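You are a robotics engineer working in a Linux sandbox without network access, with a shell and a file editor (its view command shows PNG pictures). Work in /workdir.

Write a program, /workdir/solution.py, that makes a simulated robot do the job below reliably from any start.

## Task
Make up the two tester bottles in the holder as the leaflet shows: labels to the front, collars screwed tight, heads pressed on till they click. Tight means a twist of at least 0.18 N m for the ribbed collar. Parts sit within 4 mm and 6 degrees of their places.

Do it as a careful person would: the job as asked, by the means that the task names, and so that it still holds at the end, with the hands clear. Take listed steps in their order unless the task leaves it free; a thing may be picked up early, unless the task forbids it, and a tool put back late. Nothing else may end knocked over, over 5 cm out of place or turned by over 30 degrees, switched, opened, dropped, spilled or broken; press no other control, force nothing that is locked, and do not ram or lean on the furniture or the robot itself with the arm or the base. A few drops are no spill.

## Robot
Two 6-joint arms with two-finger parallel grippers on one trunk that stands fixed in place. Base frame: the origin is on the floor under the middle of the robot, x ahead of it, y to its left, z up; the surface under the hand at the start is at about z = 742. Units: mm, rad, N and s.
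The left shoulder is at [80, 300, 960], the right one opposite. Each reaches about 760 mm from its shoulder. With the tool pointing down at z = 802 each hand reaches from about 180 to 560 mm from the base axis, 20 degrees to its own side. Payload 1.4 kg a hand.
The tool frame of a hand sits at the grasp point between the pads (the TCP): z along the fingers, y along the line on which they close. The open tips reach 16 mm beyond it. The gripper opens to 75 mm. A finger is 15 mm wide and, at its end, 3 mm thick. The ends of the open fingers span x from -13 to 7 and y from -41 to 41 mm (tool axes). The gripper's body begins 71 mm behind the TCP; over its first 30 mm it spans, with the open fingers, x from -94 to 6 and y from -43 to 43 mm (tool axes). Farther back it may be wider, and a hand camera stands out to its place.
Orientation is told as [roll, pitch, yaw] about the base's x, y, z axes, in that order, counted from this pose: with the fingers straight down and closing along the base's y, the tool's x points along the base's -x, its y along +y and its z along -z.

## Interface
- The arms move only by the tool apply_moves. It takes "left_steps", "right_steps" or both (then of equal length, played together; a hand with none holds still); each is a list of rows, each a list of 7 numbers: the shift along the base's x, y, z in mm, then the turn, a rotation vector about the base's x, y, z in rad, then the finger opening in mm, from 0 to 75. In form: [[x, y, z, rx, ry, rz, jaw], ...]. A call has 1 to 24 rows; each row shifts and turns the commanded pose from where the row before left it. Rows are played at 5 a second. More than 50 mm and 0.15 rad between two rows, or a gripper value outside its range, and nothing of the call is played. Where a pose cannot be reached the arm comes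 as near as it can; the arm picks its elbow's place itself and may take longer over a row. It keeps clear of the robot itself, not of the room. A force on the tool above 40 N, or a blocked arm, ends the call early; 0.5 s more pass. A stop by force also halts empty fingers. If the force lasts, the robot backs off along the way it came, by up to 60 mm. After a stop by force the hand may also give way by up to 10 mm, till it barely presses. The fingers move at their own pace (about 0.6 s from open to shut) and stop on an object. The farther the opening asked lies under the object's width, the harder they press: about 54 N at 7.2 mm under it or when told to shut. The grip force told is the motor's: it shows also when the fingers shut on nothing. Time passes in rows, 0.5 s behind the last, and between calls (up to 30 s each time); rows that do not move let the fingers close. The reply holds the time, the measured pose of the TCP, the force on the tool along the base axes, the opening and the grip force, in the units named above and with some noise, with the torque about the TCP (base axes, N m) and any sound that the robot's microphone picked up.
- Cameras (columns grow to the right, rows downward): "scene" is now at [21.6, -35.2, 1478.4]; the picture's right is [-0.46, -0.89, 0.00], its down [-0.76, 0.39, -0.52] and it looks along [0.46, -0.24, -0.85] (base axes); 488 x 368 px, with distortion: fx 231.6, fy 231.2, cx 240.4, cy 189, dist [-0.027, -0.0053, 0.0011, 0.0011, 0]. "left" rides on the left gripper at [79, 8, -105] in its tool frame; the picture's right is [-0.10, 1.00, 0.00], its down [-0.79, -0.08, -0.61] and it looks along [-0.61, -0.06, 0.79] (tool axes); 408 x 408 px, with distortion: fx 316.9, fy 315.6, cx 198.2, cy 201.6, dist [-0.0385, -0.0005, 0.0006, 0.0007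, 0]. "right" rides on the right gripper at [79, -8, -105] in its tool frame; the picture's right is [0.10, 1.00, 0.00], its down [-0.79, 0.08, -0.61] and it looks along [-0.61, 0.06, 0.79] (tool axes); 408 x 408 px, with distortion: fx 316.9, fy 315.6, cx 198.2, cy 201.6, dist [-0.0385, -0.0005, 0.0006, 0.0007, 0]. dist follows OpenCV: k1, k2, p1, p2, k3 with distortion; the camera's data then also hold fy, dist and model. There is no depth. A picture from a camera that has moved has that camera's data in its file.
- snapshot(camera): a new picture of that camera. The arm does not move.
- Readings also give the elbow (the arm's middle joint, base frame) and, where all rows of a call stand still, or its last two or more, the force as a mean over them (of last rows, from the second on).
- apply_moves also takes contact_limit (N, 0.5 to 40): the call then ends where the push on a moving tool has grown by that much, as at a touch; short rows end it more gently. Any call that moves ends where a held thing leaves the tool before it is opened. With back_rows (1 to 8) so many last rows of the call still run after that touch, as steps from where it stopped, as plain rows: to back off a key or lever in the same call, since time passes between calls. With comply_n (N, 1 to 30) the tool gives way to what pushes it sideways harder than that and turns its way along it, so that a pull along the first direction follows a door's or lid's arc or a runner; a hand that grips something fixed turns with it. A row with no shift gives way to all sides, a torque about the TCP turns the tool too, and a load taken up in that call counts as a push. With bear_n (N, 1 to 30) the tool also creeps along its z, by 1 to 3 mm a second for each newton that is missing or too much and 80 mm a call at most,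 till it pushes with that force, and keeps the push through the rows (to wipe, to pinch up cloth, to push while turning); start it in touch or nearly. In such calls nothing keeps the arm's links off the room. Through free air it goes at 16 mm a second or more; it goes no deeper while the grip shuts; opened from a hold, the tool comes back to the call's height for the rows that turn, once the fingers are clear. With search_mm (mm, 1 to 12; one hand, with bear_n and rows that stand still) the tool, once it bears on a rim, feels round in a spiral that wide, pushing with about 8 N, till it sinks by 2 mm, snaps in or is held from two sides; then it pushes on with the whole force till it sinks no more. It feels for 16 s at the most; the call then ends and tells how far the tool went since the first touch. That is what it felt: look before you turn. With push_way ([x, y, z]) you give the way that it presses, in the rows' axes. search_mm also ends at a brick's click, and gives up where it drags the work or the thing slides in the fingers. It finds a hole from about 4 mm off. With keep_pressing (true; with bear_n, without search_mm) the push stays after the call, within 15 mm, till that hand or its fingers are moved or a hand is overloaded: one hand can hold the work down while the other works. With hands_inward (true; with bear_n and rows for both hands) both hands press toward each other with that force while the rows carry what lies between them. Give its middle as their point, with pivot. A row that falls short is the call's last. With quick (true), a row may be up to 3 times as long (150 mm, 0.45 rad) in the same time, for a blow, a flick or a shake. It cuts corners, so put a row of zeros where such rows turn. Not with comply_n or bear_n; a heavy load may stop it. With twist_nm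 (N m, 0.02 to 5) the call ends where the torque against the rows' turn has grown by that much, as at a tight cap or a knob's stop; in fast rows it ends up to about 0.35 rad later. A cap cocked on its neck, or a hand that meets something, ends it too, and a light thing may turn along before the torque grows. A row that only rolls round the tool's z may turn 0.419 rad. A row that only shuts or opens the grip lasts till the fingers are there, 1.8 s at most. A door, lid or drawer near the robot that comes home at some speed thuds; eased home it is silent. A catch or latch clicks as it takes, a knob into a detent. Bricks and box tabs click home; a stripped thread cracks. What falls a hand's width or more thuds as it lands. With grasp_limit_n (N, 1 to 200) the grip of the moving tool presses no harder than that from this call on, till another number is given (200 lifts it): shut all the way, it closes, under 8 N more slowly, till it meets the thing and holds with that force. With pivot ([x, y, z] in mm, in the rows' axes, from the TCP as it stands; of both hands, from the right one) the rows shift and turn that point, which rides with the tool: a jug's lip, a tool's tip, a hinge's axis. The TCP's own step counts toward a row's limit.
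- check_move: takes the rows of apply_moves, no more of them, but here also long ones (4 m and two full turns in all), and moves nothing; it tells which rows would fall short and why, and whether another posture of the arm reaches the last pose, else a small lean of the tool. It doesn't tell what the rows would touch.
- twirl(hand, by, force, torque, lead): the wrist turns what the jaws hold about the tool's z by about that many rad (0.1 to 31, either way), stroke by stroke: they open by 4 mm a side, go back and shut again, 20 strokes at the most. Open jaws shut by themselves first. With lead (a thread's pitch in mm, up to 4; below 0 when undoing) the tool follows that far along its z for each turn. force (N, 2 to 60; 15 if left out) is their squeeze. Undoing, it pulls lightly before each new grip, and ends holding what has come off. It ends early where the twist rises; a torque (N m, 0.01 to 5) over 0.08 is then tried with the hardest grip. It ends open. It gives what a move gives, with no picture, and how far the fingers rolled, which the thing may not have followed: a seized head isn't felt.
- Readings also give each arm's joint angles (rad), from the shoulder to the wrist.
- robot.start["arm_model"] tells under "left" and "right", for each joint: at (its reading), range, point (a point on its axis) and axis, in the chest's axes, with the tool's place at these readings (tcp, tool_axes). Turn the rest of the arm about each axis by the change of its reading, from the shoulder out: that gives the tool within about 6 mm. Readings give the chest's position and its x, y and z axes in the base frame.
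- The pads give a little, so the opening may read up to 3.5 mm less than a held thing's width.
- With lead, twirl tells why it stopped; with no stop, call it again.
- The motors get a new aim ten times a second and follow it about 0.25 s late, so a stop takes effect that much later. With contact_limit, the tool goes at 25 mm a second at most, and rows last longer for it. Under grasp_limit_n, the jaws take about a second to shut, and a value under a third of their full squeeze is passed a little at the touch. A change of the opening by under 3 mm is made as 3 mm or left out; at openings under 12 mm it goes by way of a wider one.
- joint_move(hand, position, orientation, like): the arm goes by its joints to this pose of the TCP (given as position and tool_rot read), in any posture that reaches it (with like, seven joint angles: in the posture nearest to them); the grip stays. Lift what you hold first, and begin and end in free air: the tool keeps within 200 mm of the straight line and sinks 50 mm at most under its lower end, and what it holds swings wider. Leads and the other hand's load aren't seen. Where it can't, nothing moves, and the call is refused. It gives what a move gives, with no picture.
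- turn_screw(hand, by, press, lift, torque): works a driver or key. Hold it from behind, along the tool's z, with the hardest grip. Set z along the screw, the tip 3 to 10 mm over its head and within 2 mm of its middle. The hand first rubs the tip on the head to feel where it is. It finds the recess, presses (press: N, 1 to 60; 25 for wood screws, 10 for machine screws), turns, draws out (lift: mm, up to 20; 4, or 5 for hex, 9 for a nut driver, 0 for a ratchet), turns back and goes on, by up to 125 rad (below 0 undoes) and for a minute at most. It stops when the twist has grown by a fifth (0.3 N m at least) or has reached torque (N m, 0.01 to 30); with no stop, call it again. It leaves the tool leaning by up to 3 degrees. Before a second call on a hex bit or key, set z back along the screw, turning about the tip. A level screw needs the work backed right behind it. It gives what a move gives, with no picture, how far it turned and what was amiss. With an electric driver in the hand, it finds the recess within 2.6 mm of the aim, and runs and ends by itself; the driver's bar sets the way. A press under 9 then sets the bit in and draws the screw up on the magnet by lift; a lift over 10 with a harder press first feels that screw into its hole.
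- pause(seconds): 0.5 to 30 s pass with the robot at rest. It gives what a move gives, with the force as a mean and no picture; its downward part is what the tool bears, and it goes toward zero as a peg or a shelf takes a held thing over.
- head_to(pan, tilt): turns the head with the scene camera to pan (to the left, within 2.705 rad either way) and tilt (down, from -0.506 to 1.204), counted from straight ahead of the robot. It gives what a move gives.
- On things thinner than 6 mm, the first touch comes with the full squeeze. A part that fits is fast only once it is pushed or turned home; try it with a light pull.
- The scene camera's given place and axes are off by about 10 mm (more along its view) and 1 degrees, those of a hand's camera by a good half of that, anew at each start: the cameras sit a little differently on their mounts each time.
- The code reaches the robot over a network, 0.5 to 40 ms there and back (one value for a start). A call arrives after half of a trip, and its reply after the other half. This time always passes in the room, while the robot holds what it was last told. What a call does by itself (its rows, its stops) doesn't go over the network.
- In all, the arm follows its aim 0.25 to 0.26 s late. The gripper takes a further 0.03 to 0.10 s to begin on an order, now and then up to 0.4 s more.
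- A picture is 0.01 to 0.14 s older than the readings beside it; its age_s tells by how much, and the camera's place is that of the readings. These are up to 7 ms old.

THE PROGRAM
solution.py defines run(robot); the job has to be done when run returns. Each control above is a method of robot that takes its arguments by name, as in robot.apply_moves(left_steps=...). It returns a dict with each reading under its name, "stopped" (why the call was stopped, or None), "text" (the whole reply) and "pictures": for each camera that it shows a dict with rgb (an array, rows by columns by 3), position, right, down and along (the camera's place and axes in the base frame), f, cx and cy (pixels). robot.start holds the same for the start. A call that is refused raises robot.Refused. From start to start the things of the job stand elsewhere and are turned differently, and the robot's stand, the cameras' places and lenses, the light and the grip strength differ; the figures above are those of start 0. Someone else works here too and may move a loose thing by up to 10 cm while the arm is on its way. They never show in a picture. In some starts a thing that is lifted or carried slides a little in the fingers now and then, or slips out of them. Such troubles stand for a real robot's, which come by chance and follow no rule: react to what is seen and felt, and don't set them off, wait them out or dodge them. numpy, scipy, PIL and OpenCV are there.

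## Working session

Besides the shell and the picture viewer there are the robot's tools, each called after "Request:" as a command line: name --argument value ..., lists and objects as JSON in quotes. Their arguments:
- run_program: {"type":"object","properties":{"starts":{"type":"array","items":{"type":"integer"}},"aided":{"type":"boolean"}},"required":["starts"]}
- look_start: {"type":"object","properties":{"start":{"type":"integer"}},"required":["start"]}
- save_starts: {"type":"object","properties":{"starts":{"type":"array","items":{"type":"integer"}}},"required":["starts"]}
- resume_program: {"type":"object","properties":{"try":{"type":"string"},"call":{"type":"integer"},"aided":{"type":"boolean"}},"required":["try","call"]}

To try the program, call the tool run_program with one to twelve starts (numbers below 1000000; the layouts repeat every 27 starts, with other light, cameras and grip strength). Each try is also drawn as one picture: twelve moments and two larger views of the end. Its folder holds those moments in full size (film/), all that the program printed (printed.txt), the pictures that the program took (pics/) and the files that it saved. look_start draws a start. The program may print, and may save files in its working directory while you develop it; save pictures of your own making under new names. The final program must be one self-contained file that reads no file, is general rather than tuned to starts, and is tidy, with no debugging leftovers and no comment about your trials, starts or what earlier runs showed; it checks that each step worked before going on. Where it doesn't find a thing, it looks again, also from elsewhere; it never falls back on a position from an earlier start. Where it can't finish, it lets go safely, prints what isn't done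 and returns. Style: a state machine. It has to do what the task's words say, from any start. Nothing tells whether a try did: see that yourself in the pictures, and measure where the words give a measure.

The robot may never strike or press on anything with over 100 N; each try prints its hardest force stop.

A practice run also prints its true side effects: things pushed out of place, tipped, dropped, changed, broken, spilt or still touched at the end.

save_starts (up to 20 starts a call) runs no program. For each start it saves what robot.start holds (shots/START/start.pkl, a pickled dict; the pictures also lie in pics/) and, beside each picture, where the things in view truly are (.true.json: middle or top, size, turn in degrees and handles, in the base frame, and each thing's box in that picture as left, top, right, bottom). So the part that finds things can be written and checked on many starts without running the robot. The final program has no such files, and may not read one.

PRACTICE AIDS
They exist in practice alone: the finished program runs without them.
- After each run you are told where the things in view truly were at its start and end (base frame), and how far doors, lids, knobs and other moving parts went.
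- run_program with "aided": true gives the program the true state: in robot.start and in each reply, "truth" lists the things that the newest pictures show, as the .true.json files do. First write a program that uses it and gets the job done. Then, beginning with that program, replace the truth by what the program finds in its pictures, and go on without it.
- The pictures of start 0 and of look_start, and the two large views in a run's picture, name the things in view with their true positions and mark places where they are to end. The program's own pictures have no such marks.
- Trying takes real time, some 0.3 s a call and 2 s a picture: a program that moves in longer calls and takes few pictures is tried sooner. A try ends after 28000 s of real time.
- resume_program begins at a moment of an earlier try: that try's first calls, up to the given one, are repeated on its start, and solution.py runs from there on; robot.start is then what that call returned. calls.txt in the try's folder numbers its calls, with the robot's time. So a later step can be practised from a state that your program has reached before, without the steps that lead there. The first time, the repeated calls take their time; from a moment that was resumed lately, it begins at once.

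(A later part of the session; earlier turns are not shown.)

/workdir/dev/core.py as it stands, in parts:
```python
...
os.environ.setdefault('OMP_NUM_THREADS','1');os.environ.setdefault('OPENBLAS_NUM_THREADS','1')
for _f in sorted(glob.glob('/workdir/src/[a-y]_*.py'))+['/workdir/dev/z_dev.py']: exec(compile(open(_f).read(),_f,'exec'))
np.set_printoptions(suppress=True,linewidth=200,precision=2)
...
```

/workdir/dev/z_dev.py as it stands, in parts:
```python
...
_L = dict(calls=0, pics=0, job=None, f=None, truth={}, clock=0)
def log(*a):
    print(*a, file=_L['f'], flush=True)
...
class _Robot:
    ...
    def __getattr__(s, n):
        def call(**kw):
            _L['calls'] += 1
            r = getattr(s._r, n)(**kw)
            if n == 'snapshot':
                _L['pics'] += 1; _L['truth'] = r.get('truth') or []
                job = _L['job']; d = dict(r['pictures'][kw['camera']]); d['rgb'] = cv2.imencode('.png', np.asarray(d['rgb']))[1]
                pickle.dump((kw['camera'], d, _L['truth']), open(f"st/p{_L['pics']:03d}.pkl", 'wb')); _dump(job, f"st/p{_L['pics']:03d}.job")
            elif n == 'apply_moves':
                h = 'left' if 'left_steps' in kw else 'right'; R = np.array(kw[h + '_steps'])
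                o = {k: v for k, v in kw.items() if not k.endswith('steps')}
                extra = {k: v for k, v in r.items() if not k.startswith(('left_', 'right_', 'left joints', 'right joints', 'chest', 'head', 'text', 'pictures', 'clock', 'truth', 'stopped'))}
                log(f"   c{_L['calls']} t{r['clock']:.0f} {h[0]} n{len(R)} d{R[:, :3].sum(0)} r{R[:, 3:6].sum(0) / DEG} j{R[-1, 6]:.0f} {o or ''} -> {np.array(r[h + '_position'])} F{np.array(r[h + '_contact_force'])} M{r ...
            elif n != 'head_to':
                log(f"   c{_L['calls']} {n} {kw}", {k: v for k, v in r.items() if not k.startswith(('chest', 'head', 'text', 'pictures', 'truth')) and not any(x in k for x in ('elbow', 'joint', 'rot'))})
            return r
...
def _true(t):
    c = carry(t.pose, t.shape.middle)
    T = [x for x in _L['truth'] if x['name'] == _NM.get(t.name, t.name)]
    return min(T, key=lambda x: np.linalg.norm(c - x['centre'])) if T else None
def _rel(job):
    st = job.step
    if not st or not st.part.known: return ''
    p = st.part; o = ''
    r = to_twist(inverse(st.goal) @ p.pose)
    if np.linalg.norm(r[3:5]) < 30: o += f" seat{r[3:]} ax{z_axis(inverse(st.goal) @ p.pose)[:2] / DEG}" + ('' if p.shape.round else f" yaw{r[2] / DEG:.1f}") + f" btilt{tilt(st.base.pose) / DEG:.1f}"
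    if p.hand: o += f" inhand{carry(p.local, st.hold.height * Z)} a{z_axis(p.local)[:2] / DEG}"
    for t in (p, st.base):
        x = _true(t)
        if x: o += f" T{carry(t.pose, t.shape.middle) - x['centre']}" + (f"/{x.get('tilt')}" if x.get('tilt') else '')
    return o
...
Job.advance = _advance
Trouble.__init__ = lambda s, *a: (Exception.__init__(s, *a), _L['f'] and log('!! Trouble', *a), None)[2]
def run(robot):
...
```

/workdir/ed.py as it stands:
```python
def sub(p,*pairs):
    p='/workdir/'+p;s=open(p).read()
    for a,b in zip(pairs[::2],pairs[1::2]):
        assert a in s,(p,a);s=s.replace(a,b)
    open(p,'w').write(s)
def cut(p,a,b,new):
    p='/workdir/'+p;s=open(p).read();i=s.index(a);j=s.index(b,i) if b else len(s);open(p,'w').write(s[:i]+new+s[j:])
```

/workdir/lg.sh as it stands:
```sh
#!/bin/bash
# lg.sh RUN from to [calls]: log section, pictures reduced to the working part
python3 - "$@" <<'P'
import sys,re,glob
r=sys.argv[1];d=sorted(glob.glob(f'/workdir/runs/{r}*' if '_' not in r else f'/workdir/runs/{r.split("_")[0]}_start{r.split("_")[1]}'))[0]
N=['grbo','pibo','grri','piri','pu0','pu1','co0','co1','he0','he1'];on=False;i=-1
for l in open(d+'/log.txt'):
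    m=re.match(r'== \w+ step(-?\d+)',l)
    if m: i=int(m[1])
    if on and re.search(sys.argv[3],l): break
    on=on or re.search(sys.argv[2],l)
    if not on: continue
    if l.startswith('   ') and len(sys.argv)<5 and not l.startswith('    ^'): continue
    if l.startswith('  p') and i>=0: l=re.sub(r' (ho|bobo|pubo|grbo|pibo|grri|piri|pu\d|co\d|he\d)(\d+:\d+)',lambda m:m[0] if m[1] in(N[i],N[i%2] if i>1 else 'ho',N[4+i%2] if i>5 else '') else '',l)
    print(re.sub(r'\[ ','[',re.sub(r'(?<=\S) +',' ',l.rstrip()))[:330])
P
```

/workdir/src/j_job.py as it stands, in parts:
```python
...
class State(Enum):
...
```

```bash
cd /workdir; tail -qn1 runs/024_*/log.txt; grep -n -B14 -A10 '!! Trouble the right arm' runs/024_start0/log.txt | sed -E 's/ +/ /g' | cut -c1-250
```

```text
end calls552 pics193 cpu98
end calls817 pics322 cpu138
end calls497 pics187 cpu99
end calls724 pics283 cpu111
194- lag [-0.9 -0. -1.9] [-0.1 4.7 0.9 -2.1 -3.9 0.9]
195- p58 r ho78:93 bobo231:84 piri175:92 T[ 3.7 0.1 -6.4]/15 T[ 2.9 -0.3 -6. ]
196- c137 t179 r n4 d[ 9.8 6.1 -24.7] r[ 0.1 -0. 1.3] j52 -> [361.9 -37.4 774.7] F[-1.8 -1. 1.6] M[-0.04, 0.01, -0.01] g52.9/0.2 
197- p59 r ho56:92 bobo216:79 piri190:85 T[ 4. 0.3 -6.4]/15 T[ 3.2 0.1 -6. ]
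198- c139 t181 r n4 d[ 7.4 3. -16.2] r[ 0. -0.1 -0.6] j52 -> [367.2 -35.1 759.9] F[-7.4 -4.4 10.7] M[0.19, 0.18, 0.16] g52.5/0.0 
199- lag [ 2.2 1. -1.2] [-0.6 9.3 -5.8 -8.1 3.5 -0.4]
200- c140 t182 r n2 d[ 0.5 0.3 -0.4] r[ 0. -0.1 -0. ] j52 -> [367.3 -35.1 759.7] F[-8.7 -6.3 14. ] M[0.3, 0.24, 0.21] g52.5/0.1 
201- lag [ 2. 1. -1.1] [ 0.1 8.4 -3.4 -11.4 4.5 0.3]
202- c141 t183 r n2 d[ 0.6 0.3 -0.3] r[ 0. -0.1 -0. ] j52 -> [367.2 -34.9 759.5] F[-7.4 -7.1 19.9] M[0.4, 0.41, 0.25] g52.5/0.1 
203- lag [ 2.1 0.9 -0.9] [ -2.5 6.6 0.1 -16.3 0.4 4.6]
204- c142 t184 r n2 d[ 0.6 0.3 -0.3] r[ 0.2 -0.1 -0.1] j52 -> [367.5 -34.9 759.6] F[-9.3 -6.4 18. ] M[0.32, 0.35, 0.26] g52.5/0.0 
205- lag [ 1.7 0.9 -1. ] [ 0.9 7.2 0.4 -16.5 7.3 3.7]
206- p60 r ho50:85 bobo202:72 piri187:76 T[ 5.1 1.2 -6.4]/15 T[ 4.5 1. -6.1]
207- c144 t184 r n3 d[0. 0. 0.] r[0. 0. 0.] j0 {'grasp_limit_n': 12} -> [367.5 -34. 760.2] F[-0.8 -1.6 5. ] M[0.02, 0.15, 0.04] g49.6/0.0 stopped in row 1 (right hand): the force on the tool passed its limit at 40 N (the readings are from after the s
208:!! Trouble the right arm stopped in row 1 (right hand): the force on the tool passed its limit at 40 N (the readings are from after the stop); the commanded pose is now the measured one
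209-== RECOVER step3 pink ring call144 cpu26
210- c145 t186 r n2 d[0. 0. 0.] r[0. 0. 0.] j62 -> [369.4 -34.9 761.8] F[-1.9 -3.5 4.5] M[0.19, 0.13, 0.13] g61.4/0.1 {'stops so far': '1, the hardest at 40 N'}
211- lag [-1.9 0.9 -1.6] [ -0.5 2.3 2.9 -3.7 -11. 9.4]
212- c146 t188 r n5 d[-14.5 -10.7 42.2] r[-0.6 -0.6 0.1] j62 -> [353.2 -44.5 801.7] F[ 1.9 2.1 -1.2] M[0.03, 0.0, 0.02] g61.4/0.2 {'stops so far': '1, the hardest at 40 N'}
213-== CHOOSE step3 pink ring call146 cpu26
214- p61 s bobo53:90 pubo60:19 grbo37:70 pibo31:42 grri23:63 pu033:21 pu14:72 T[ 5.2 1. -6. ]/15 T[ 4.5 0.9 -5.7]
215- find pubo False [ 365.3 -462.1 736.2] h-14 t0 ([362.0, -462.0, 826.0], -104.0, 0)
216-== PICK step3 pink ring call147 cpu26
217- c148 t190 r n2 d[0. 0. 0.] r[0. 0. 0.] j52 -> [352.6 -45. 801.3] F[-0.6 -0.4 -0.8] M[0.02, 0.02, -0.01] g52.5/0.0 {'stops so far': '1, the hardest at 40 N'}
218- c149 t192 r n2 d[-0.2 0.5 -3.3] r[ 0.7 0.2 -1.3] j52 -> [353.1 -44.2 797.8] F[-0.4 -1.6 0.4] M[-0.02, -0.01, 0.01] g52.5/0.1 {'stops so far': '1, the hardest at 40 N'}
--
446- c333 t423 r n3 d[0. 0. 0.] r[0. 0. 0.] j0 {'grasp_limit_n': 45} -> [ 411.4 -165.1 918.1] F[ 1. 0. -0.5] M[-0.03, 0.0, 0.01] g30.0/42.5 {'stops so far': '1, the hardest at 40 N'}
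447- c334 t428 r n23 d[-2.1 3.4 -1.2] r[ -4.8 -1.4 -109.9] j0 {'twist_nm': 0.3} -> [ 408.6 -162.5 917.3] F[-4.7 -3.1 -0.6] M[-0.02, -0.05, 0.07] g30.0/42.4 {'stops so far': '1, the hardest at 40 N'}
448- c335 t430 r n2 d[0. 0. 0.] r[0. 0. 0.] j48 -> [ 408.6 -162.5 917.6] F[0.8 0.1 0. ] M[-0.02, -0.02, 0.03] g48.1/0.0 {'stops so far': '1, the hardest at 40 N'}
449- c336 t433 r n16 d[ 1.8 -3.1 0.4] r[ 4.7 1.4 109.9] j48 -> [ 411.4 -165.1 917.3] F[-3.4 -0.1 -1.2] M[-0.01, -0.03, -0.04] g48.1/0.1 {'stops so far': '1, the hardest at 40 N'}
450- c337 t435 r n3 d[0. 0. 0.] r[0. 0. 0.] j0 {'grasp_limit_n': 45} -> [ 410.5 -165.2 916.8] F[-0.1 -0.4 -0.5] M[-0.01, 0.01, 0.02] g30.0/42.5 {'stops so far': '1, the hardest at 40 N'}
451- c338 t440 r n23 d[-2.1 3.4 -1.1] r[ -4.7 -1.3 -109.9] j0 {'twist_nm': 0.3} -> [ 408.4 -162.2 916.1] F[-2.7 -1.5 0. ] M[0.02, -0.03, 0.07] g30.0/42.4 {'stops so far': '1, the hardest at 40 N'}
452- c339 t441 r n2 d[0. 0. 0.] r[0. 0. 0.] j48 -> [ 408.5 -162.1 916.2] F[-2.1 -1.5 -1.2] M[0.03, -0.01, 0.04] g48.1/0.0 {'stops so far': '1, the hardest at 40 N'}
453- c340 t445 r n16 d[ 1.9 -3.2 0.5] r[ 4.6 1.4 109.9] j48 -> [ 410.8 -164.5 916.4] F[-5.3 -1. -0.4] M[-0.02, -0.08, -0.01] g48.1/0.1 {'stops so far': '1, the hardest at 40 N'}
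454- c341 t447 r n3 d[0. 0. 0.] r[0. 0. 0.] j0 {'grasp_limit_n': 45} -> [ 410.4 -164.4 916.6] F[2.7 1.3 0.9] M[-0.02, 0.07, 0.0] g30.0/42.8 {'stops so far': '1, the hardest at 40 N'}
455- c342 t452 r n23 d[-1.9 3.2 -1.1] r[ -4.7 -1.4 -109.9] j0 {'twist_nm': 0.3} -> [ 408.7 -161.7 916. ] F[-1.6 -1.9 -0.7] M[0.03, 0.0, 0.04] g30.0/42.9 {'stops so far': '1, the hardest at 40 N'}
456- c343 t453 r n2 d[0. 0. 0.] r[0. 0. 0.] j48 -> [ 408.8 -161.9 915.9] F[1.5 0.8 1.1] M[0.01, 0.0, -0.07] g48.1/0.1 {'stops so far': '1, the hardest at 40 N'}
457- c344 t456 r n16 d[ 1.8 -3.3 0.3] r[ 4.7 1.5 110. ] j48 -> [ 410.3 -165.4 916.3] F[-3.2 -0.4 -1.8] M[-0.01, -0.01, -0.06] g48.1/0.0 {'stops so far': '1, the hardest at 40 N'}
458- c345 t458 r n3 d[0. 0. 0.] r[0. 0. 0.] j0 {'grasp_limit_n': 45} -> [ 410.3 -165.5 915.9] F[0.1 0.5 0.1] M[0.01, 0.01, 0.02] g30.3/42.4 {'stops so far': '1, the hardest at 40 N'}
459- c346 t462 r n23 d[-1.8 3.5 -1. ] r[ -4.7 -1.4 -109.9] j0 {'twist_nm': 0.3} -> [ 408.8 -162.1 915.3] F[2.5 0.6 3.3] M[0.04, 0.04, -0.01] g30.0/41.8 stopped in row 18 (right hand): the torque grew by the amount asked; the commanded pose is now the
460:!! Trouble the right arm stopped in row 18 (right hand): the torque grew by the amount asked; the commanded pose is now the measured one
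461- c347 t464 r n2 d[0. 0. 0.] r[0. 0. 0.] j48 -> [ 408.2 -161.6 914.6] F[2.2 1.6 0.3] M[0.02, 0.03, 0.04] g48.1/0.2 {'stops so far': '1, the hardest at 40 N'}
462- c348 t466 r n12 d[ 1.6 -2.8 0.2] r[ 3.6 1.1 79.6] j48 -> [ 410.1 -164.8 914.5] F[-4.8 -0.6 -1.1] M[-0.02, -0.04, -0.03] g48.1/0.2 {'stops so far': '1, the hardest at 40 N'}
463- c349 t468 r n3 d[0. 0. 0.] r[0. 0. 0.] j0 {'grasp_limit_n': 45} -> [ 409.1 -164.9 914.2] F[-1.2 -0.5 0.3] M[0.0, 0.0, -0.02] g30.7/42.5 {'stops so far': '1, the hardest at 40 N'}
464- c350 t471 r n24 d[-1.7 0.9 -1. ] r[ -2.1 -0.5 -48.7] j0 {'twist_nm': 0.3} -> [ 410.2 -163.6 913.8] F[-0.1 -1. 0.1] M[0.03, -0.02, 0.06] g30.0/38.4 stopped in row 7 (right hand): the torque grew by the amount asked; the commanded pose is now the 
465:!! Trouble the right arm stopped in row 7 (right hand): the torque grew by the amount asked; the commanded pose is now the measured one
466- c351 t472 r n2 d[0. 0. 0.] r[0. 0. 0.] j48 -> [ 410.1 -163.5 913.8] F[1.4 0.1 1.1] M[0.0, 0.0, 0.07] g47.7/0.1 {'stops so far': '1, the hardest at 40 N'}
467- c352 t473 r n3 d[ 0.2 -1.3 1.7] r[0.2 0.3 9.6] j48 -> [ 410.4 -165.6 915.5] F[-3. -0.7 -1.4] M[-0.01, -0.08, -0.02] g47.7/0.0 {'stops so far': '1, the hardest at 40 N'}
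468- c353 t475 r n3 d[0. 0. 0.] r[0. 0. 0.] j0 {'grasp_limit_n': 45} -> [ 410.4 -165.9 915.5] F[ 0.1 0.5 -0.4] M[0.01, -0.03, 0.01] g30.7/42.3 {'stops so far': '1, the hardest at 40 N'}
469- c354 t478 r n24 d[-1.8 1.1 -1.3] r[ -2. -0.5 -48.7] j0 {'twist_nm': 0.3} -> [ 408.8 -163.6 915.2] F[ 0.5 -0.6 2.9] M[0.02, 0.03, 0.05] g30.0/37.6 stopped in row 10 (right hand): the torque grew by the amount asked; the commanded pose is now the 
470:!! Trouble the right arm stopped in row 10 (right hand): the torque grew by the amount asked; the commanded pose is now the measured one
471- c355 t480 r n2 d[0. 0. 0.] r[0. 0. 0.] j48 -> [ 408.7 -163.5 915.1] F[ 1.3 0. -0.1] M[0.01, 0.03, 0.08] g48.1/0.1 {'stops so far': '1, the hardest at 40 N'}
472- c356 t481 r n3 d[ 1.6 -1.3 0.3] r[ 0.7 0.4 14.9] j48 -> [ 411.2 -164.8 915.5] F[2.5 1.2 0.1] M[-0.09, 0.02, -0.06] g48.1/0.0 {'stops so far': '1, the hardest at 40 N'}
473- c357 t482 r n3 d[0. 0. 0.] r[0. 0. 0.] j0 {'grasp_limit_n': 45} -> [ 410.6 -165. 914.7] F[-1.6 -0.4 0.2] M[0.02, 0.01, 0.0] g31.1/42.6 {'stops so far': '1, the hardest at 40 N'}
474- c358 t485 r n24 d[-2. 0.9 -1.3] r[ -2.1 -0.4 -48.7] j0 {'twist_nm': 0.3} -> [ 409.7 -164.8 914.7] F[-1.2 -1.4 0.1] M[0.0, -0.01, 0.0] g30.7/41.2 stopped in row 6 (right hand): the torque grew by the amount asked; the commanded pose is now the me
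475:!! Trouble the right arm stopped in row 6 (right hand): the torque grew by the amount asked; the commanded pose is now the measured one
476- c359 t486 r n2 d[0. 0. 0.] r[0. 0. 0.] j48 -> [ 409.6 -164.6 914.7] F[1.5 0.7 0.4] M[-0.04, 0.04, 0.01] g47.7/0.1 {'stops so far': '1, the hardest at 40 N'}
477- c360 t487 r n2 d[ 0.7 -0.1 0.8] r[0.4 0.3 6.6] j48 -> [ 411.6 -165.5 914.7] F[-3.9 -1.4 -1.4] M[0.06, -0.02, 0.01] g47.7/0.1 {'stops so far': '1, the hardest at 40 N'}
478- c361 t488 r n3 d[0. 0. 0.] r[0. 0. 0.] j0 {'grasp_limit_n': 45} -> [ 410.9 -165.5 914.6] F[-0.4 0. 0.3] M[0.01, -0.02, -0.01] g31.1/42.2 {'stops so far': '1, the hardest at 40 N'}
479- c362 t490 r n24 d[-2.2 1.1 -1.1] r[ -2.1 -0.5 -48.7] j0 {'twist_nm': 0.3} -> [ 409.9 -165.2 914.2] F[-2.4 -1.8 0.3] M[0.03, 0.0, 0.02] g31.1/41.8 stopped in row 4 (right hand): the torque grew by the amount asked; the commanded pose is now the m
480:!! Trouble the right arm stopped in row 4 (right hand): the torque grew by the amount asked; the commanded pose is now the measured one
481- c363 t491 r n2 d[0. 0. 0.] r[0. 0. 0.] j48 -> [ 409.7 -165.1 914.1] F[ 1.9 0.1 -0.2] M[0.0, 0.0, 0.01] g47.7/0.0 {'stops so far': '1, the hardest at 40 N'}
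482- c364 t492 r n2 d[0.5 0.3 1.3] r[0.2 0.2 1.2] j48 -> [ 410.9 -165.5 916.2] F[-3.1 0. -0.3] M[0.03, -0.01, -0.04] g47.7/0.0 {'stops so far': '1, the hardest at 40 N'}
483- c365 t493 r n3 d[0. 0. 0.] r[0. 0. 0.] j0 {'grasp_limit_n': 45} -> [ 410.8 -165.3 915.8] F[-1.7 -0.3 0.1] M[0.01, -0.05, 0.04] g31.1/41.3 {'stops so far': '1, the hardest at 40 N'}
484- c366 t496 r n24 d[-2. 1.1 -1.5] r[ -2.1 -0.6 -48.7] j0 {'twist_nm': 0.3} -> [ 410.1 -163.8 914.9] F[-2.2 -0.6 0.7] M[0.01, -0.01, -0.03] g30.3/38.4 stopped in row 8 (right hand): the torque grew by the amount asked; the commanded pose is now the
485:!! Trouble the right arm stopped in row 8 (right hand): the torque grew by the amount asked; the commanded pose is now the measured one
486- c367 t497 r n2 d[0. 0. 0.] r[0. 0. 0.] j48 -> [ 409.9 -163.6 914.9] F[0.1 1.3 0.1] M[0.0, 0.03, -0.01] g48.5/0.1 {'stops so far': '1, the hardest at 40 N'}
487- c368 t498 r n3 d[ 0.3 -1.1 0.6] r[ 0.4 0.4 10.2] j48 -> [ 410.2 -165.7 915.7] F[ 1.9 0.5 -0.3] M[0.03, 0.06, -0.01] g48.5/0.1 {'stops so far': '1, the hardest at 40 N'}
488- c369 t500 r n3 d[0. 0. 0.] r[0. 0. 0.] j0 {'grasp_limit_n': 45} -> [ 410.1 -165.5 915.6] F[ 0. -0.2 -1. ] M[0.02, -0.01, -0.01] g31.1/42.9 {'stops so far': '1, the hardest at 40 N'}
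489- c370 t504 r n24 d[-1.7 1.2 -1.4] r[ -2.2 -0.6 -48.7] j0 {'twist_nm': 0.3} -> [ 409.1 -163.4 914.9] F[-1.4 -1.2 0.1] M[0.04, -0.04, 0.02] g30.0/37.4 stopped in row 13 (right hand): the torque grew by the amount asked; the commanded pose is now th
490:!! Trouble the right arm stopped in row 13 (right hand): the torque grew by the amount asked; the commanded pose is now the measured one
491- c371 t505 r n2 d[0. 0. 0.] r[0. 0. 0.] j48 -> [ 409. -163.3 915. ] F[ 1.2 -1. -0.8] M[0.0, 0.01, 0.03] g48.1/0.0 {'stops so far': '1, the hardest at 40 N'}
492- c372 t506 r n4 d[ 1.3 -1.5 0.6] r[ 0.7 0.4 20.4] j48 -> [ 410.7 -165.6 915.2] F[-2.5 -0.6 -1.8] M[-0.04, -0.06, 0.02] g48.1/0.0 {'stops so far': '1, the hardest at 40 N'}
493- c373 t508 r n3 d[0. 0. 0.] r[0. 0. 0.] j0 {'grasp_limit_n': 45} -> [ 410.6 -165.3 915.1] F[-0.5 0.7 -0.9] M[0.0, -0.01, 0.01] g31.1/42.6 {'stops so far': '1, the hardest at 40 N'}
494- c374 t509 r n24 d[-1.9 1.1 -1.2] r[ -2. -0.5 -48.7] j0 {'twist_nm': 0.3} -> [ 410.4 -165.6 915.1] F[-1.7 -0.2 -0.9] M[-0.01, -0.09, -0.06] g31.1/41.7 stopped in row 4 (right hand): the torque grew by the amount asked; the commanded pose is now t
495:!! Trouble the right arm stopped in row 4 (right hand): the torque grew by the amount asked; the commanded pose is now the measured one
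496- c375 t510 r n2 d[0. 0. 0.] r[0. 0. 0.] j48 -> [ 410.3 -166.2 915. ] F[ 1. -0.1 -0.1] M[-0.01, -0.01, 0.04] g48.1/0.0 {'stops so far': '1, the hardest at 40 N'}
497- c376 t511 r n2 d[-0. 0.7 0.4] r[0.2 0.3 1. ] j48 -> [ 410.3 -165.8 916.1] F[-3.6 -1.6 -0.3] M[-0.04, -0.04, -0.06] g48.1/0.2 {'stops so far': '1, the hardest at 40 N'}
498- c377 t513 r n3 d[0. 0. 0.] r[0. 0. 0.] j0 {'grasp_limit_n': 45} -> [ 410.4 -165.7 915.8] F[1. 0.2 0.3] M[0.01, 0.02, 0.02] g31.1/41.3 {'stops so far': '1, the hardest at 40 N'}
499- c378 t517 r n24 d[-1.8 1.2 -1.5] r[ -2. -0.6 -48.7] j0 {'twist_nm': 0.3} -> [ 409.5 -164.5 914.6] F[ 0.8 -0.7 1.7] M[-0.03, 0.03, 0.04] g31.1/41.6 stopped in row 14 (right hand): the torque grew by the amount asked; the commanded pose is now the
500:!! Trouble the right arm stopped in row 14 (right hand): the torque grew by the amount asked; the commanded pose is now the measured one
501- c379 t518 r n2 d[0. 0. 0.] r[0. 0. 0.] j48 -> [ 409.4 -164.3 914.6] F[0.3 0.8 1.2] M[-0.03, -0.01, 0.03] g48.1/0.1 {'stops so far': '1, the hardest at 40 N'}
502- c380 t519 r n4 d[ 0.9 -0.4 0.9] r[ 1. 0.5 22.6] j48 -> [ 410.7 -166. 915.8] F[-3.1 -0.5 -1.1] M[-0.04, 0.0, -0.02] g48.1/0.2 {'stops so far': '1, the hardest at 40 N'}
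503- c381 t521 r n3 d[0. 0. 0.] r[0. 0. 0.] j0 {'grasp_limit_n': 45} -> [ 410.9 -165.4 915.7] F[ 0.1 -0.1 0.3] M[0.0, 0.01, 0.0] g30.3/42.4 {'stops so far': '1, the hardest at 40 N'}
504- c382 t523 r n24 d[-1.9 1.2 -1.4] r[ -2.1 -0.5 -48.7] j0 {'twist_nm': 0.3} -> [ 409.3 -164.5 915.5] F[-1.4 -0.5 -0.2] M[0.01, -0.01, 0.0] g30.0/40.0 stopped in row 6 (right hand): the torque grew by the amount asked; the commanded pose is now the
505:!! Trouble the right arm stopped in row 6 (right hand): the torque grew by the amount asked; the commanded pose is now the measured one
506- c383 t524 r n2 d[0. 0. 0.] r[0. 0. 0.] j48 -> [ 409.1 -164.3 915.4] F[1.4 0.8 1. ] M[-0.01, 0.02, 0.03] g48.1/0.2 {'stops so far': '1, the hardest at 40 N'}
507- c384 t525 r n2 d[ 1.1 -0.4 -0. ] r[0.3 0.1 6.9] j48 -> [ 410.3 -165.1 915.1] F[4.3 1.7 0.6] M[-0.05, 0.05, -0.04] g48.1/0.2 {'stops so far': '1, the hardest at 40 N'}
508- c385 t527 r n3 d[0. 0. 0.] r[0. 0. 0.] j0 {'grasp_limit_n': 45} -> [ 410.2 -164.9 916.3] F[-1.2 0. -0.8] M[0.02, 0.01, 0.06] g30.3/42.4 {'stops so far': '1, the hardest at 40 N'}
509- c386 t529 r n24 d[-1.8 1. -1.2] r[ -2.2 -0.6 -48.7] j0 {'twist_nm': 0.3} -> [ 409.8 -164. 915.4] F[-2.2 -0.7 -0.9] M[0.01, -0.02, 0.0] g30.0/40.0 stopped in row 6 (right hand): the torque grew by the amount asked; the commanded pose is now the m
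510:!! Trouble the right arm stopped in row 6 (right hand): the torque grew by the amount asked; the commanded pose is now the measured one
511- c387 t530 r n2 d[0. 0. 0.] r[0. 0. 0.] j48 -> [ 410.8 -163.8 915.9] F[-2.1 -1.4 -0.6] M[0.0, -0.03, 0.04] g48.1/0.1 {'stops so far': '1, the hardest at 40 N'}
512- c388 t531 r n2 d[ 0.6 -0.9 0.1] r[-0. 0.1 6.2] j48 -> [ 411.7 -165.1 916.1] F[-3.3 0.1 -0.3] M[-0.02, -0.03, -0.03] g48.1/0.2 {'stops so far': '1, the hardest at 40 N'}
513- c389 t532 r n5 d[-2.6 -9. 44.4] r[-0.2 0. -0.6] j48 -> [ 408.7 -174. 958.6] F[-0.2 0.2 -1.2] M[-0.02, -0.04, -0.01] g48.1/0.1 {'stops so far': '1, the hardest at 40 N'}
514- p140 r ho89:83 bobo160:95 grbo104:78 grri106:76 pu069:79 co0124:80 seat[-0.1 -0.1 0.2] ax[-0.1 -0.1] btilt0.1 T[ 0.8 -2.3 -0.6] T[ 0.7 -2.2 -0.8]
515-!! Trouble it did not go down tight
516-== RECOVER step6 collar call390 cpu58
517- c391 t534 r n5 d[-3.2 -9.1 42.5] r[-0.1 0.1 -0.1] j48 -> [ 406.1 -183.9 1001.9] F[-3.9 -1. -1.7] M[0.04, -0.09, 0.02] g48.1/0.1 {'stops so far': '1, the hardest at 40 N'}
518-== CHOOSE step6 collar call391 cpu58
519- p141 s ho208:63 bobo107:92 pubo143:78 grbo47:79 pibo53:84 grri15:63 piri18:72 pu014:70 pu126:85 co027:75 co122:86 he017:100 he119:35 seat[-0.1 0.1 -0.4] ax[-0.1 -0.1] btilt0.1 T[ 0.9 -1.6 -1.2] T[ 0.8 -1.8 -0.8]
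520-== TIGHTEN step6 collar call392 cpu58
521- c393 t536 r n3 d[ 1.7 8.5 -42.7] r[ 0.6 -0.1 1.2] j48 -> [ 407.5 -175.3 960.6] F[1. 1.2 2.5] M[0.02, 0.05, 0.0] g48.1/0.1 {'stops so far': '1, the hardest at 40 N'}
522- p142 r ho94:77 bobo158:92 grbo104:77 grri107:74 pu069:76 co0124:78 seat[-0.1 0.1 -0.2] ax[-0.1 -0.2] btilt0.1 T[ 0.7 -1.8 -1. ] T[ 0.7 -2. -0.8]
523- c395 t537 r n5 d[ 2.6 10.1 -44.3] r[ 0.1 -0. 0.2] j48 -> [ 409.5 -166.4 916.7] F[0.6 0.8 0.7] M[-0.05, 0.0, 0.01] g48.1/0.1 {'stops so far': '1, the hardest at 40 N'}
524- p143 r ho112:76 bobo135:84 grbo114:78 grri127:79 pu078:78 pu127:89 co0138:82 seat[-0.2 -0.1 0.2] ax[-0.2 -0.1] btilt0.1 T[ 0.8 -2. -0.6] T[ 0.8 -2. -0.9]
525- c397 t539 r n3 d[0. 0. 0.] r[0. 0. 0.] j0 {'grasp_limit_n': 45} -> [ 410. -165.4 916.4] F[2.5 1.3 0. ] M[0.04, 0.05, 0.03] g30.7/41.8 {'stops so far': '1, the hardest at 40 N'}
526- c398 t542 r n23 d[-2.1 4.2 -1. ] r[ -4.9 -1.3 -109.9] j0 {'twist_nm': 0.3} -> [ 409.7 -163.8 915.2] F[-2. -0.5 0.6] M[0.04, 0.0, 0.04] g30.0/38.6 stopped in row 7 (right hand): the torque grew by the amount asked; the commanded pose is now the m
527:!! Trouble the right arm stopped in row 7 (right hand): the torque grew by the amount asked; the commanded pose is now the measured one
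528- c399 t543 r n2 d[0. 0. 0.] r[0. 0. 0.] j48 -> [ 409.8 -163.9 915.3] F[-1.2 -0.1 -0.3] M[-0.02, 0.0, 0.03] g48.1/0.1 {'stops so far': '1, the hardest at 40 N'}
529- c400 t544 r n5 d[ 0.3 -1.4 0.2] r[ 1.1 0.6 23.9] j48 -> [ 410.5 -164.8 915.8] F[-3.6 0.4 -0.5] M[0.02, -0.06, -0.04] g48.1/0.2 {'stops so far': '1, the hardest at 40 N'}
530- c401 t546 r n3 d[0. 0. 0.] r[0. 0. 0.] j0 {'grasp_limit_n': 45} -> [ 410.5 -164.8 915.9] F[0.6 1. 0.1] M[0.02, -0.02, -0.03] g31.1/41.5 {'stops so far': '1, the hardest at 40 N'}
531- c402 t547 r n24 d[-1.8 0.5 -1.4] r[ -2.1 -0.6 -48.7] j0 {'twist_nm': 0.3} -> [ 410.1 -164.1 915.6] F[-5.3 -1.8 -0.4] M[-0.04, -0.08, 0.0] g31.1/42.4 stopped in row 4 (right hand): the torque grew by the amount asked; the commanded pose is now th
532:!! Trouble the right arm stopped in row 4 (right hand): the torque grew by the amount asked; the commanded pose is now the measured one
533- c403 t549 r n2 d[0. 0. 0.] r[0. 0. 0.] j48 -> [ 410. -164. 915.7] F[0.5 0.7 1. ] M[0.0, 0.01, 0.03] g47.7/0.1 {'stops so far': '1, the hardest at 40 N'}
534- c404 t550 r n2 d[ 0.1 -1.4 -0.1] r[-0.2 0.5 1.3] j48 -> [ 410.4 -165.7 916. ] F[-1.5 -0.2 -1.2] M[0.02, -0.01, -0.03] g47.7/0.1 {'stops so far': '1, the hardest at 40 N'}
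535- c405 t551 r n3 d[0. 0. 0.] r[0. 0. 0.] j0 {'grasp_limit_n': 45} -> [ 410.6 -166.1 915.7] F[ 0.3 0.7 -0.2] M[0.02, -0.01, 0.02] g31.1/42.1 {'stops so far': '1, the hardest at 40 N'}
536- c406 t552 r n24 d[-1.9 1. -1.5] r[ -2.1 -0.6 -48.7] j0 {'twist_nm': 0.3} -> [ 409.8 -165. 915.6] F[ 1.9 0.3 -0.4] M[0.02, -0.01, 0.03] g31.1/41.9 stopped in row 4 (right hand): the torque grew by the amount asked; the commanded pose is now the m
537:!! Trouble the right arm stopped in row 4 (right hand): the torque grew by the amount asked; the commanded pose is now the measured one
538- c407 t554 r n2 d[0. 0. 0.] r[0. 0. 0.] j48 -> [ 409.6 -164.8 915.6] F[2. 1. 1.] M[0.01, 0.0, 0.03] g47.7/0.1 {'stops so far': '1, the hardest at 40 N'}
539- c408 t555 r n5 d[-3.8 -8.8 43.9] r[ 0. 0. -0.2] j48 -> [ 405.5 -174.6 959.4] F[-4.5 -1.1 -2.2] M[-0.01, -0.07, 0.0] g47.7/0.0 {'stops so far': '1, the hardest at 40 N'}
540- p144 r ho92:85 bobo160:90 grbo108:91 grri103:73 pu068:84 co0124:84 seat[-0.2 0. 0.4] ax[-0.1 0. ] btilt0.2 T[ 1.4 -1.7 -0.5] T[ 1.4 -1.9 -0.9]
541-== CHOOSE step6 collar call409 cpu59
542- p145 s ho207:64 bobo107:91 pubo111:81 grbo47:77 pibo53:87 grri16:54 piri21:72 pu01:100 pu130:94 co023:52 co125:84 he020:92 he117:41 seat[-0.2 -0. 0.2] ax[-0.1 0. ] btilt0.2 T[ 1.4 -1.4 -0.7] T[ 1.5 -1.6 -0.9]
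543-== PICK step7 collar call410 cpu60
544- c411 t562 r n24 d[ -76.8 -223.2 -87.3] r[ -14.7 -36.4 -137. ] j48 -> [ 329.1 -397.8 872. ] F[3.2 0.4 1.2] M[0.01, 0.02, 0.06] g47.7/0.2 {'stops so far': '1, the hardest at 40 N'}
545- c412 t563 r n3 d[ -4.5 -7.7 -66.8] r[-1.3 -2.9 -5.7] j48 -> [ 324.5 -403.9 805.5] F[-0.2 0.2 2.1] M[0.05, 0.02, -0.07] g47.7/0.1 {'stops so far': '1, the hardest at 40 N'}
546- p146 r pubo392:77 co1137:82 he078:73 he162:26 T[-1.2 -0.4 -1.1] T[ 0.5 -1. -0.9]
547- c414 t564 r n4 d[ 2.2 -10. -24.7] r[ 0.1 -0. 0.1] j48 -> [ 326.5 -415.2 781.1] F[-0.4 0.9 2. ] M[-0.03, 0.02, 0.01] g47.7/0.1 {'stops so far': '1, the hardest at 40 N'}
--
618- c478 t656 r n3 d[0. 0. 0.] r[0. 0. 0.] j0 {'grasp_limit_n': 45} -> [ 385.2 -258.7 916.7] F[-0.1 -0.8 -0.1] M[-0.01, 0.0, 0.01] g30.7/41.2 {'stops so far': '1, the hardest at 40 N'}
619- c479 t662 r n23 d[-0.9 3.2 -1.5] r[ -5.3 -0.6 -110. ] j0 {'twist_nm': 0.3} -> [ 384.5 -256.5 916.1] F[-0.5 -1.7 0.2] M[0.01, 0.03, 0.04] g30.7/40.8 {'stops so far': '1, the hardest at 40 N'}
620- c480 t663 r n2 d[0. 0. 0.] r[0. 0. 0.] j48 -> [ 385. -256.6 915.2] F[-3. -2. -0.8] M[0.01, -0.02, 0.02] g47.7/0.1 {'stops so far': '1, the hardest at 40 N'}
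621- c481 t666 r n16 d[ 1.3 -3.2 0.5] r[ 5.4 0.7 109.9] j48 -> [ 385.2 -259.1 915.3] F[-0.3 0.4 -0.6] M[-0.08, 0.0, -0.05] g47.7/0.1 {'stops so far': '1, the hardest at 40 N'}
622- c482 t668 r n3 d[0. 0. 0.] r[0. 0. 0.] j0 {'grasp_limit_n': 45} -> [ 385.3 -258.1 915.2] F[-0.6 0. -0.3] M[0.02, -0.02, 0.01] g31.1/42.5 {'stops so far': '1, the hardest at 40 N'}
623- c483 t673 r n23 d[-1.1 3.3 -1.2] r[ -5.4 -0.6 -109.9] j0 {'twist_nm': 0.3} -> [ 385.1 -256.1 914.7] F[-4. -2.7 -0.7] M[0.02, -0.04, 0.03] g31.1/42.7 {'stops so far': '1, the hardest at 40 N'}
624- c484 t674 r n2 d[0. 0. 0.] r[0. 0. 0.] j48 -> [ 385.4 -255.8 914.7] F[-0.1 0. 0.1] M[-0.01, -0.04, 0.0] g47.7/0.0 {'stops so far': '1, the hardest at 40 N'}
625- c485 t678 r n16 d[ 1.1 -3.3 0.6] r[ 5.3 0.6 109.9] j48 -> [ 385.5 -259.2 914.6] F[-2.9 1.4 -0.8] M[-0.07, -0.05, -0.08] g47.7/0.1 {'stops so far': '1, the hardest at 40 N'}
626- c486 t680 r n3 d[0. 0. 0.] r[0. 0. 0.] j0 {'grasp_limit_n': 45} -> [ 385.7 -259.1 914.9] F[ 1.9 -0.4 0.7] M[-0.02, 0.01, 0.0] g31.1/41.2 {'stops so far': '1, the hardest at 40 N'}
627- c487 t685 r n23 d[-1.2 3.3 -1.3] r[ -5.3 -0.6 -109.9] j0 {'twist_nm': 0.3} -> [ 384.5 -256.6 914.5] F[-1.9 -2.2 1. ] M[-0.01, -0.01, 0.05] g31.1/41.0 {'stops so far': '1, the hardest at 40 N'}
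628- c488 t686 r n2 d[0. 0. 0.] r[0. 0. 0.] j48 -> [ 384.7 -255.6 913.5] F[-1.7 -0.7 -1.6] M[0.01, -0.04, 0.03] g47.7/0.0 {'stops so far': '1, the hardest at 40 N'}
629- c489 t690 r n16 d[ 1.3 -3.1 0.4] r[ 5.4 0.7 109.9] j48 -> [ 384.9 -259.1 913.2] F[-2. 0.8 -1.2] M[-0.06, 0.02, -0.01] g47.7/0.0 {'stops so far': '1, the hardest at 40 N'}
630- c490 t692 r n3 d[0. 0. 0.] r[0. 0. 0.] j0 {'grasp_limit_n': 45} -> [ 385. -259.4 913.5] F[-1.3 0.3 0.6] M[-0.01, 0.0, -0.01] g31.1/43.2 {'stops so far': '1, the hardest at 40 N'}
631- c491 t696 r n23 d[-1. 3.3 -0.7] r[ -5.3 -0.7 -109.9] j0 {'twist_nm': 0.3} -> [ 384.8 -257.2 911.8] F[2.3 0.6 1. ] M[0.04, -0.01, 0.01] g31.1/42.6 stopped in row 17 (right hand): the torque grew by the amount asked; the commanded pose is now the 
632:!! Trouble the right arm stopped in row 17 (right hand): the torque grew by the amount asked; the commanded pose is now the measured one
633- c492 t697 r n2 d[0. 0. 0.] r[0. 0. 0.] j48 -> [ 383.9 -256.6 911.7] F[-0.8 -0.8 -0.1] M[-0.01, 0.01, 0.03] g48.1/0.0 {'stops so far': '1, the hardest at 40 N'}
634- c493 t700 r n11 d[ 1. -2. 2.2] r[ 4. 0.5 76.1] j48 -> [ 385.9 -259. 914. ] F[-3.5 0.9 -1.1] M[-0.06, 0.01, -0.05] g48.1/0.2 {'stops so far': '1, the hardest at 40 N'}
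635- c494 t701 r n3 d[0. 0. 0.] r[0. 0. 0.] j0 {'grasp_limit_n': 45} -> [ 385.8 -258.9 914.1] F[-0.2 1.1 0.2] M[0.01, -0.01, 0.0] g31.1/41.0 {'stops so far': '1, the hardest at 40 N'}
636- c495 t704 r n24 d[-1.9 1. -2.4] r[ -2.4 -0.1 -48.8] j0 {'twist_nm': 0.3} -> [ 385.6 -257.3 913.7] F[-0.8 -0.6 -0.4] M[-0.01, -0.05, 0.04] g31.1/41.8 stopped in row 6 (right hand): the torque grew by the amount asked; the commanded pose is now th
637:!! Trouble the right arm stopped in row 6 (right hand): the torque grew by the amount asked; the commanded pose is now the measured one
638- c496 t705 r n2 d[0. 0. 0.] r[0. 0. 0.] j48 -> [ 385.9 -258.5 913.7] F[-0.5 0.1 0.1] M[0.0, -0.02, 0.0] g48.1/0.1 {'stops so far': '1, the hardest at 40 N'}
639- c497 t706 r n2 d[ 0.2 -1.9 0.3] r[0.1 0.5 7.3] j48 -> [ 386.3 -260.3 914. ] F[-3.2 0.6 -1.6] M[-0.03, -0.04, -0.01] g48.1/0.1 {'stops so far': '1, the hardest at 40 N'}
640- c498 t707 r n3 d[0. 0. 0.] r[0. 0. 0.] j0 {'grasp_limit_n': 45} -> [ 386.2 -259.6 914.2] F[ 0.3 -0.5 0.5] M[-0.03, 0.03, 0.03] g30.7/42.8 {'stops so far': '1, the hardest at 40 N'}
641- c499 t708 r n24 d[-2. 1.4 -2.4] r[ -2.3 -0. -48.8] j0 {'twist_nm': 0.3} -> [ 385.2 -258.5 914.3] F[-3.4 -0.2 0.2] M[0.0, -0.05, -0.04] g30.7/42.2 stopped in row 4 (right hand): the torque grew by the amount asked; the commanded pose is now the m
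642:!! Trouble the right arm stopped in row 4 (right hand): the torque grew by the amount asked; the commanded pose is now the measured one
643- c500 t709 r n2 d[0. 0. 0.] r[0. 0. 0.] j48 -> [ 385.9 -258.9 914.4] F[-1.4 1. -0.3] M[-0.02, -0.03, 0.0] g47.7/0.1 {'stops so far': '1, the hardest at 40 N'}
644- c501 t710 r n2 d[ 0.6 -0.7 -0.3] r[0.4 0.4 0.7] j48 -> [ 386. -260.1 914. ] F[-0.6 0.3 1.6] M[-0.05, 0.11, -0.05] g47.7/0.1 {'stops so far': '1, the hardest at 40 N'}
645- c502 t712 r n3 d[0. 0. 0.] r[0. 0. 0.] j0 {'grasp_limit_n': 45} -> [ 385.9 -259.4 914.2] F[-1.4 -1.1 -0.4] M[0.01, -0.02, 0.0] g30.7/42.3 {'stops so far': '1, the hardest at 40 N'}
646- c503 t713 r n24 d[-1.9 1.3 -2.4] r[ -2.4 -0.1 -48.7] j0 {'twist_nm': 0.3} -> [ 385.7 -258.9 914.1] F[-2.5 0. -0.5] M[0.02, -0.04, 0.02] g30.7/42.2 stopped in row 4 (right hand): the torque grew by the amount asked; the commanded pose is now the 
647:!! Trouble the right arm stopped in row 4 (right hand): the torque grew by the amount asked; the commanded pose is now the measured one
648- c504 t714 r n2 d[0. 0. 0.] r[0. 0. 0.] j48 -> [ 386.3 -259.2 914.4] F[-2. -0.1 -0.8] M[-0.01, 0.02, -0.01] g47.7/0.0 {'stops so far': '1, the hardest at 40 N'}
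649- c505 t716 r n5 d[ -6.9 -12.2 43. ] r[ 0. 0.2 -0.1] j48 -> [ 379.7 -272.4 957. ] F[ 0. 0.4 -2.2] M[-0.04, -0.03, -0.02] g47.7/0.0 {'stops so far': '1, the hardest at 40 N'}
650- p171 r ho185:72 bobo109:90 grbo100:66 pibo183:88 grri37:61 piri108:75 pu044:70 pu163:86 co056:96 co1116:85 seat[ 0.1 -0. 0.5] ax[ 0. -0.1] btilt0.1 T[ 0.9 0.6 -1. ] T[ 0.5 0.7 -1.5]
651-== CHOOSE step7 collar call506 cpu73
652- p172 s ho207:67 bobo107:94 pubo161:81 grbo47:77 pibo44:91 grri16:54 piri19:58 pu011:90 pu17:58 co023:78 co120:84 he022:93 he119:54 seat[ 0. -0.1 0.4] ax[-0. -0.2] btilt0.1 T[ 1. 0.7 -1. ] T[ 0.6 0.9 -1.4]
653-== PICK step8 head call507 cpu73
654- c508 t718 r n2 d[0. 0. 0.] r[0. 0. 0.] j40 -> [ 379.9 -271.9 957.3] F[-0.3 0.6 -1. ] M[-0.03, -0.01, -0.03] g40.0/0.0 {'stops so far': '1, the hardest at 40 N'}
655- c509 t721 r n12 d[ -76.9 -197.2 -148.8] r[ -1.1 6.2 -72.7] j40 -> [ 302.5 -466.9 809.4] F[-1.1 1.9 1.7] M[0.08, 0.04, 0.06] g40.0/0.0 {'stops so far': '1, the hardest at 40 N'}
656- lag [-0.4 -1.7 -1.1] [-4.7 7.9 -4.2 -0.4 0.5 -2.5]
657- p173 r pubo294:85 he0107:83 he160:35 T[-0.1 0.8 -2.3] T[ 1.8 1.6 -1.5]
```

View /workdir/runs/024_start0/film.png

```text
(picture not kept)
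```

```bash
cd /workdir && python3 - <<'P'
from ed import *
sub('dev/z_dev.py',"'truth', 'stopped'))}","'truth', 'stop'))}","{r['stopped'] or ''} {extra or ''}\")","{(r['stopped'] or '')[:70]} {extra or ''}{_yaw(r)}\")",
"_L['f'] and log('!! Trouble', *a)","_L['f'] and 'torque grew' not in a[0] and log('!! Trouble', a[0][:110])",
"def _rel(job):","""def _yaw(r):
    job = _L['job']
    if job.state is not State.TIGHTEN or not r.get('truth'): return ''
    _L['truth'] = r['truth']; a, b = _true(job.step.part), _true(job.step.base)
    return f" Y{(b['yaw'] - a['yaw']) % 360:.0f}" if a and b else ''
def _rel(job):""")
P
for s in 0 1 2 4; do echo $s; grep 'find he' runs/024_start$s/log.txt | sed -E 's/ +/ /g'; done; ./lg.sh 024_1 'INSERT step8' 'Trouble' | cut -c1-150 | awk 'NR<=24'
```

```text
0
 find he0 True [ 317.9 -478.5 750.3] h-15 t0 ([305.0, -473.0, 761.0], -104.0, 0)
 find he1 True [ 395.4 -512.7 750.4] h46 t0 ([293.0, -522.0, 761.0], -104.0, 0)
1
 find he0 True [ 391.1 -270. 756.1] h-13 t0 ([387.0, -271.0, 766.0], -102.0, 0)
 find he1 True [ 380.9 -319. 756. ] h-13 t0 ([376.0, -320.0, 766.0], -102.0, 0)
2
 find he0 True [ 360.1 -385.8 749.7] h-67 t0 ([375.0, -382.0, 755.0], 78.0, 19)
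 find he1 True [ 438.3 -431. 749.7] h-60 t0 ([375.0, -382.0, 755.0], 78.0, 19)
 find he0 True [ 371.4 -415.9 742.8] h-10 t0 ([346.0, -414.0, 757.0], -100.0, 0)
4
 find he0 True [ 415. -214.2 752.5] h-3 t0 ([405.0, -215.0, 761.0], -92.0, 0)
 find he1 True [ 413.4 -264.4 752.5] h-3 t0 ([403.0, -265.0, 761.0], -92.0, 0)
== INSERT step8 head call483 cpu67
  p176 l grbo7:86 pu068:87 he0139:84 seat[0.5 -0.7 16.3] ax[0.2 0.1] yaw-0.3 btilt0.2 inhand[-2.7 -0.3 2.3] a[-44.4 -1.7] T[-3.6 -4.4 3. ]/1 T[-4.7 -4
  p177 r grbo175:88 pu045:73 he044:76 seat[0.4 -0.6 16.4] ax[-0.1 0.1] yaw-0.1 btilt0.2 inhand[-2.6 -0.3 2.1] a[-44.2 -1.8] T[-3.8 -4.2 3. ]/1 T[-4.8 
  p177 r he048:77 seat[0.5 -0.3 17. ] ax[-1.6 0.3] yaw0.8 btilt0.2 inhand[-2.8 -0.1 1.4] a[-43.3 -2.2] T[-3.9 -4. 3.3]/1 T[-4.8 -4.2 2.6]
  p178 l grbo15:77 pu059:89 he0132:84 seat[3.7 -2.1 8.3] ax[-0.2 0.8] yaw-0.1 btilt0.2 inhand[-2.7 -0.3 2.4] a[-44.5 -1.5] T[-4.8 -5. 3.3]/2 T[-5.7 -2
  p179 r grbo180:58 pu037:14 he043:63 seat[3.4 -1.9 8.4] ax[-0.1 0.8] yaw-0.3 btilt0.2 inhand[-2.6 -0.2 2.3] a[-44.6 -1.4] T[-4.9 -4.7 3.6]/2 T[-5.6 -
  p179 r he047:79 seat[3.7 -1.7 10.2] ax[-2.5 1.5] yaw1.4 btilt0.2 inhand[-3.7 -0. 0.8] a[-42.9 -1.8] T[-5.1 -4.7 4.8]/2 T[-5.6 -2.8 3.1]/1
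  p180 l grbo14:14 pu068:74 he0136:84 seat[1.1 -0.6 12.4] ax[1. -0.8] yaw-0.8 btilt0.2 inhand[-2.5 -0.3 1.9] a[-43.7 -1.9] T[-4.6 -5.1 3.8]/2 T[-4.5 -
  p181 r grbo180:65 pu045:53 he045:77 seat[0.5 -0.2 12.7] ax[1.1 -0.7] yaw-0.9 btilt0.2 inhand[-2.3 -0.2 1.6] a[-43.7 -1.7] T[-5.1 -4.4 4. ]/2 T[-4.5 
  p181 r he048:78 seat[0.7 -0.1 13.3] ax[0.6 -0.6] yaw-0.4 btilt0.2 inhand[-2.7 -0.1 1.2] a[-43.4 -1.8] T[-4.9 -4.5 4.4]/2 T[-4.5 -3.6 0. ]
  p182 l grbo16:82 pu061:54 he0132:85 seat[4. -1. 7.5] ax[-0.6 0.1] yaw0.1 btilt0.2 inhand[-2.4 -0.3 1.9] a[-44.1 -1.9] T[-5.1 -3.5 2.8]/1 T[-5.4 -2.1
  p183 r grbo181:64 pu038:17 he041:70 seat[4.2 -1.2 7.6] ax[-0.4 0.3] yaw0.1 btilt0.2 inhand[-2.6 -0.3 2.2] a[-44.1 -1.6] T[-4.8 -3.6 3. ]/1 T[-5.3 -2
  p183 r he045:82 seat[4.5 -1.6 8.7] ax[-1.7 2.3] yaw0.7 btilt0.2 inhand[-3.4 -0.2 1.5] a[-42.9 -0.4] T[-4.7 -3.8 3.8]/1 T[-5.3 -2. 3.5]/1
  p184 l grbo14:10 pu068:53 he0139:85 seat[1.8 0.2 13.3] ax[0.6 -2. ] yaw-0.8 btilt0.2 inhand[-2.7 -0.3 2.2] a[-43.8 -1.7] T[-4.7 -3.8 3.9]/2 T[-4.3 -
  p185 r grbo181:69 pu042:63 he047:77 seat[1.5 0.6 13.6] ax[0.6 -1.9] yaw-0.8 btilt0.2 inhand[-2.6 -0.3 2. ] a[-43.8 -1.6] T[-5. -3.3 4. ]/2 T[-4.4 -3
  p185 r he048:75 seat[1.5 0.4 14. ] ax[0.2 -0.3] yaw0.0 btilt0.2 inhand[-2.7 -0.1 1.7] a[-43.1 -0.3] T[-5. -3.4 4.2]/2 T[-4.4 -3.8 -1.8]
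  p186 l grbo16:84 pu063:65 he0133:85 seat[4.7 -1.9 7.4] ax[0. -0.] yaw-0.5 btilt0.2 inhand[-2.6 -0.3 2.2] a[-44.3 -1.6] T[-5.5 -1.5 3.2]/1 T[-6.4 -1.
  p187 r grbo175:38 pu039:19 he041:73 seat[5.5 -2.5 7.4] ax[0.1 0.2] yaw-0.1 btilt0.2 inhand[-3.2 -0.4 3. ] a[-44.3 -1.4] T[-4.8 -2.3 3.2]/1 T[-6.4 -1
  p187 r he042:84 seat[6.2 -2.9 8.8] ax[-1.6 2. ] yaw0.2 btilt0.2 inhand[-4.4 -0.3 2.2] a[-42.8 -0.4] T[-4.5 -2.5 4.2]/1 T[-6.4 -1.1 3.7]/2
  p188 l grbo13:58 pu066:29 he0137:85 seat[0.1 1.8 11.1] ax[1.8 -1.9] yaw-0.1 btilt0.2 inhand[-3.3 -0.3 3.2] a[-44.2 -1.1] T[-4.7 -4.1 3.3]/2 T[-4.3 -
  p189 r grbo175:35 pu045:26 he048:70 seat[-0.9 2.6 11.4] ax[2.1 -2. ] yaw-0.5 btilt0.2 inhand[-2.8 -0.1 2.4] a[-44.4 -1. ] T[-5.5 -3. 3.5]/2 T[-4.2 -
  p189 r he046:86 seat[-0.6 2.8 13. ] ax[0.1 -1.4] yaw0.7 btilt0.2 inhand[-3.7 0.1 1.2] a[-43.1 -1.3] T[-5.5 -3. 4.6]/2 T[-4.2 -3.8 0.5]/1
  p190 l grbo15:38 pu072:80 he0138:85 seat[-1.5 1.1 12.2] ax[1.2 -0.9] yaw-0.7 btilt0.2 inhand[-2.7 -0.3 2.2] a[-43.9 -1.5] T[-5.5 -1.9 3.5]/1 T[-4.3 
  p191 r grbo181:54 pu045:47 he046:68 seat[-1. 0.6 12.2] ax[1.5 -0.7] yaw-0.6 btilt0.2 inhand[-3.2 -0.4 2.9] a[-44. -1.] T[-5. -2.4 3.6]/1 T[-4.2 -2.5
```

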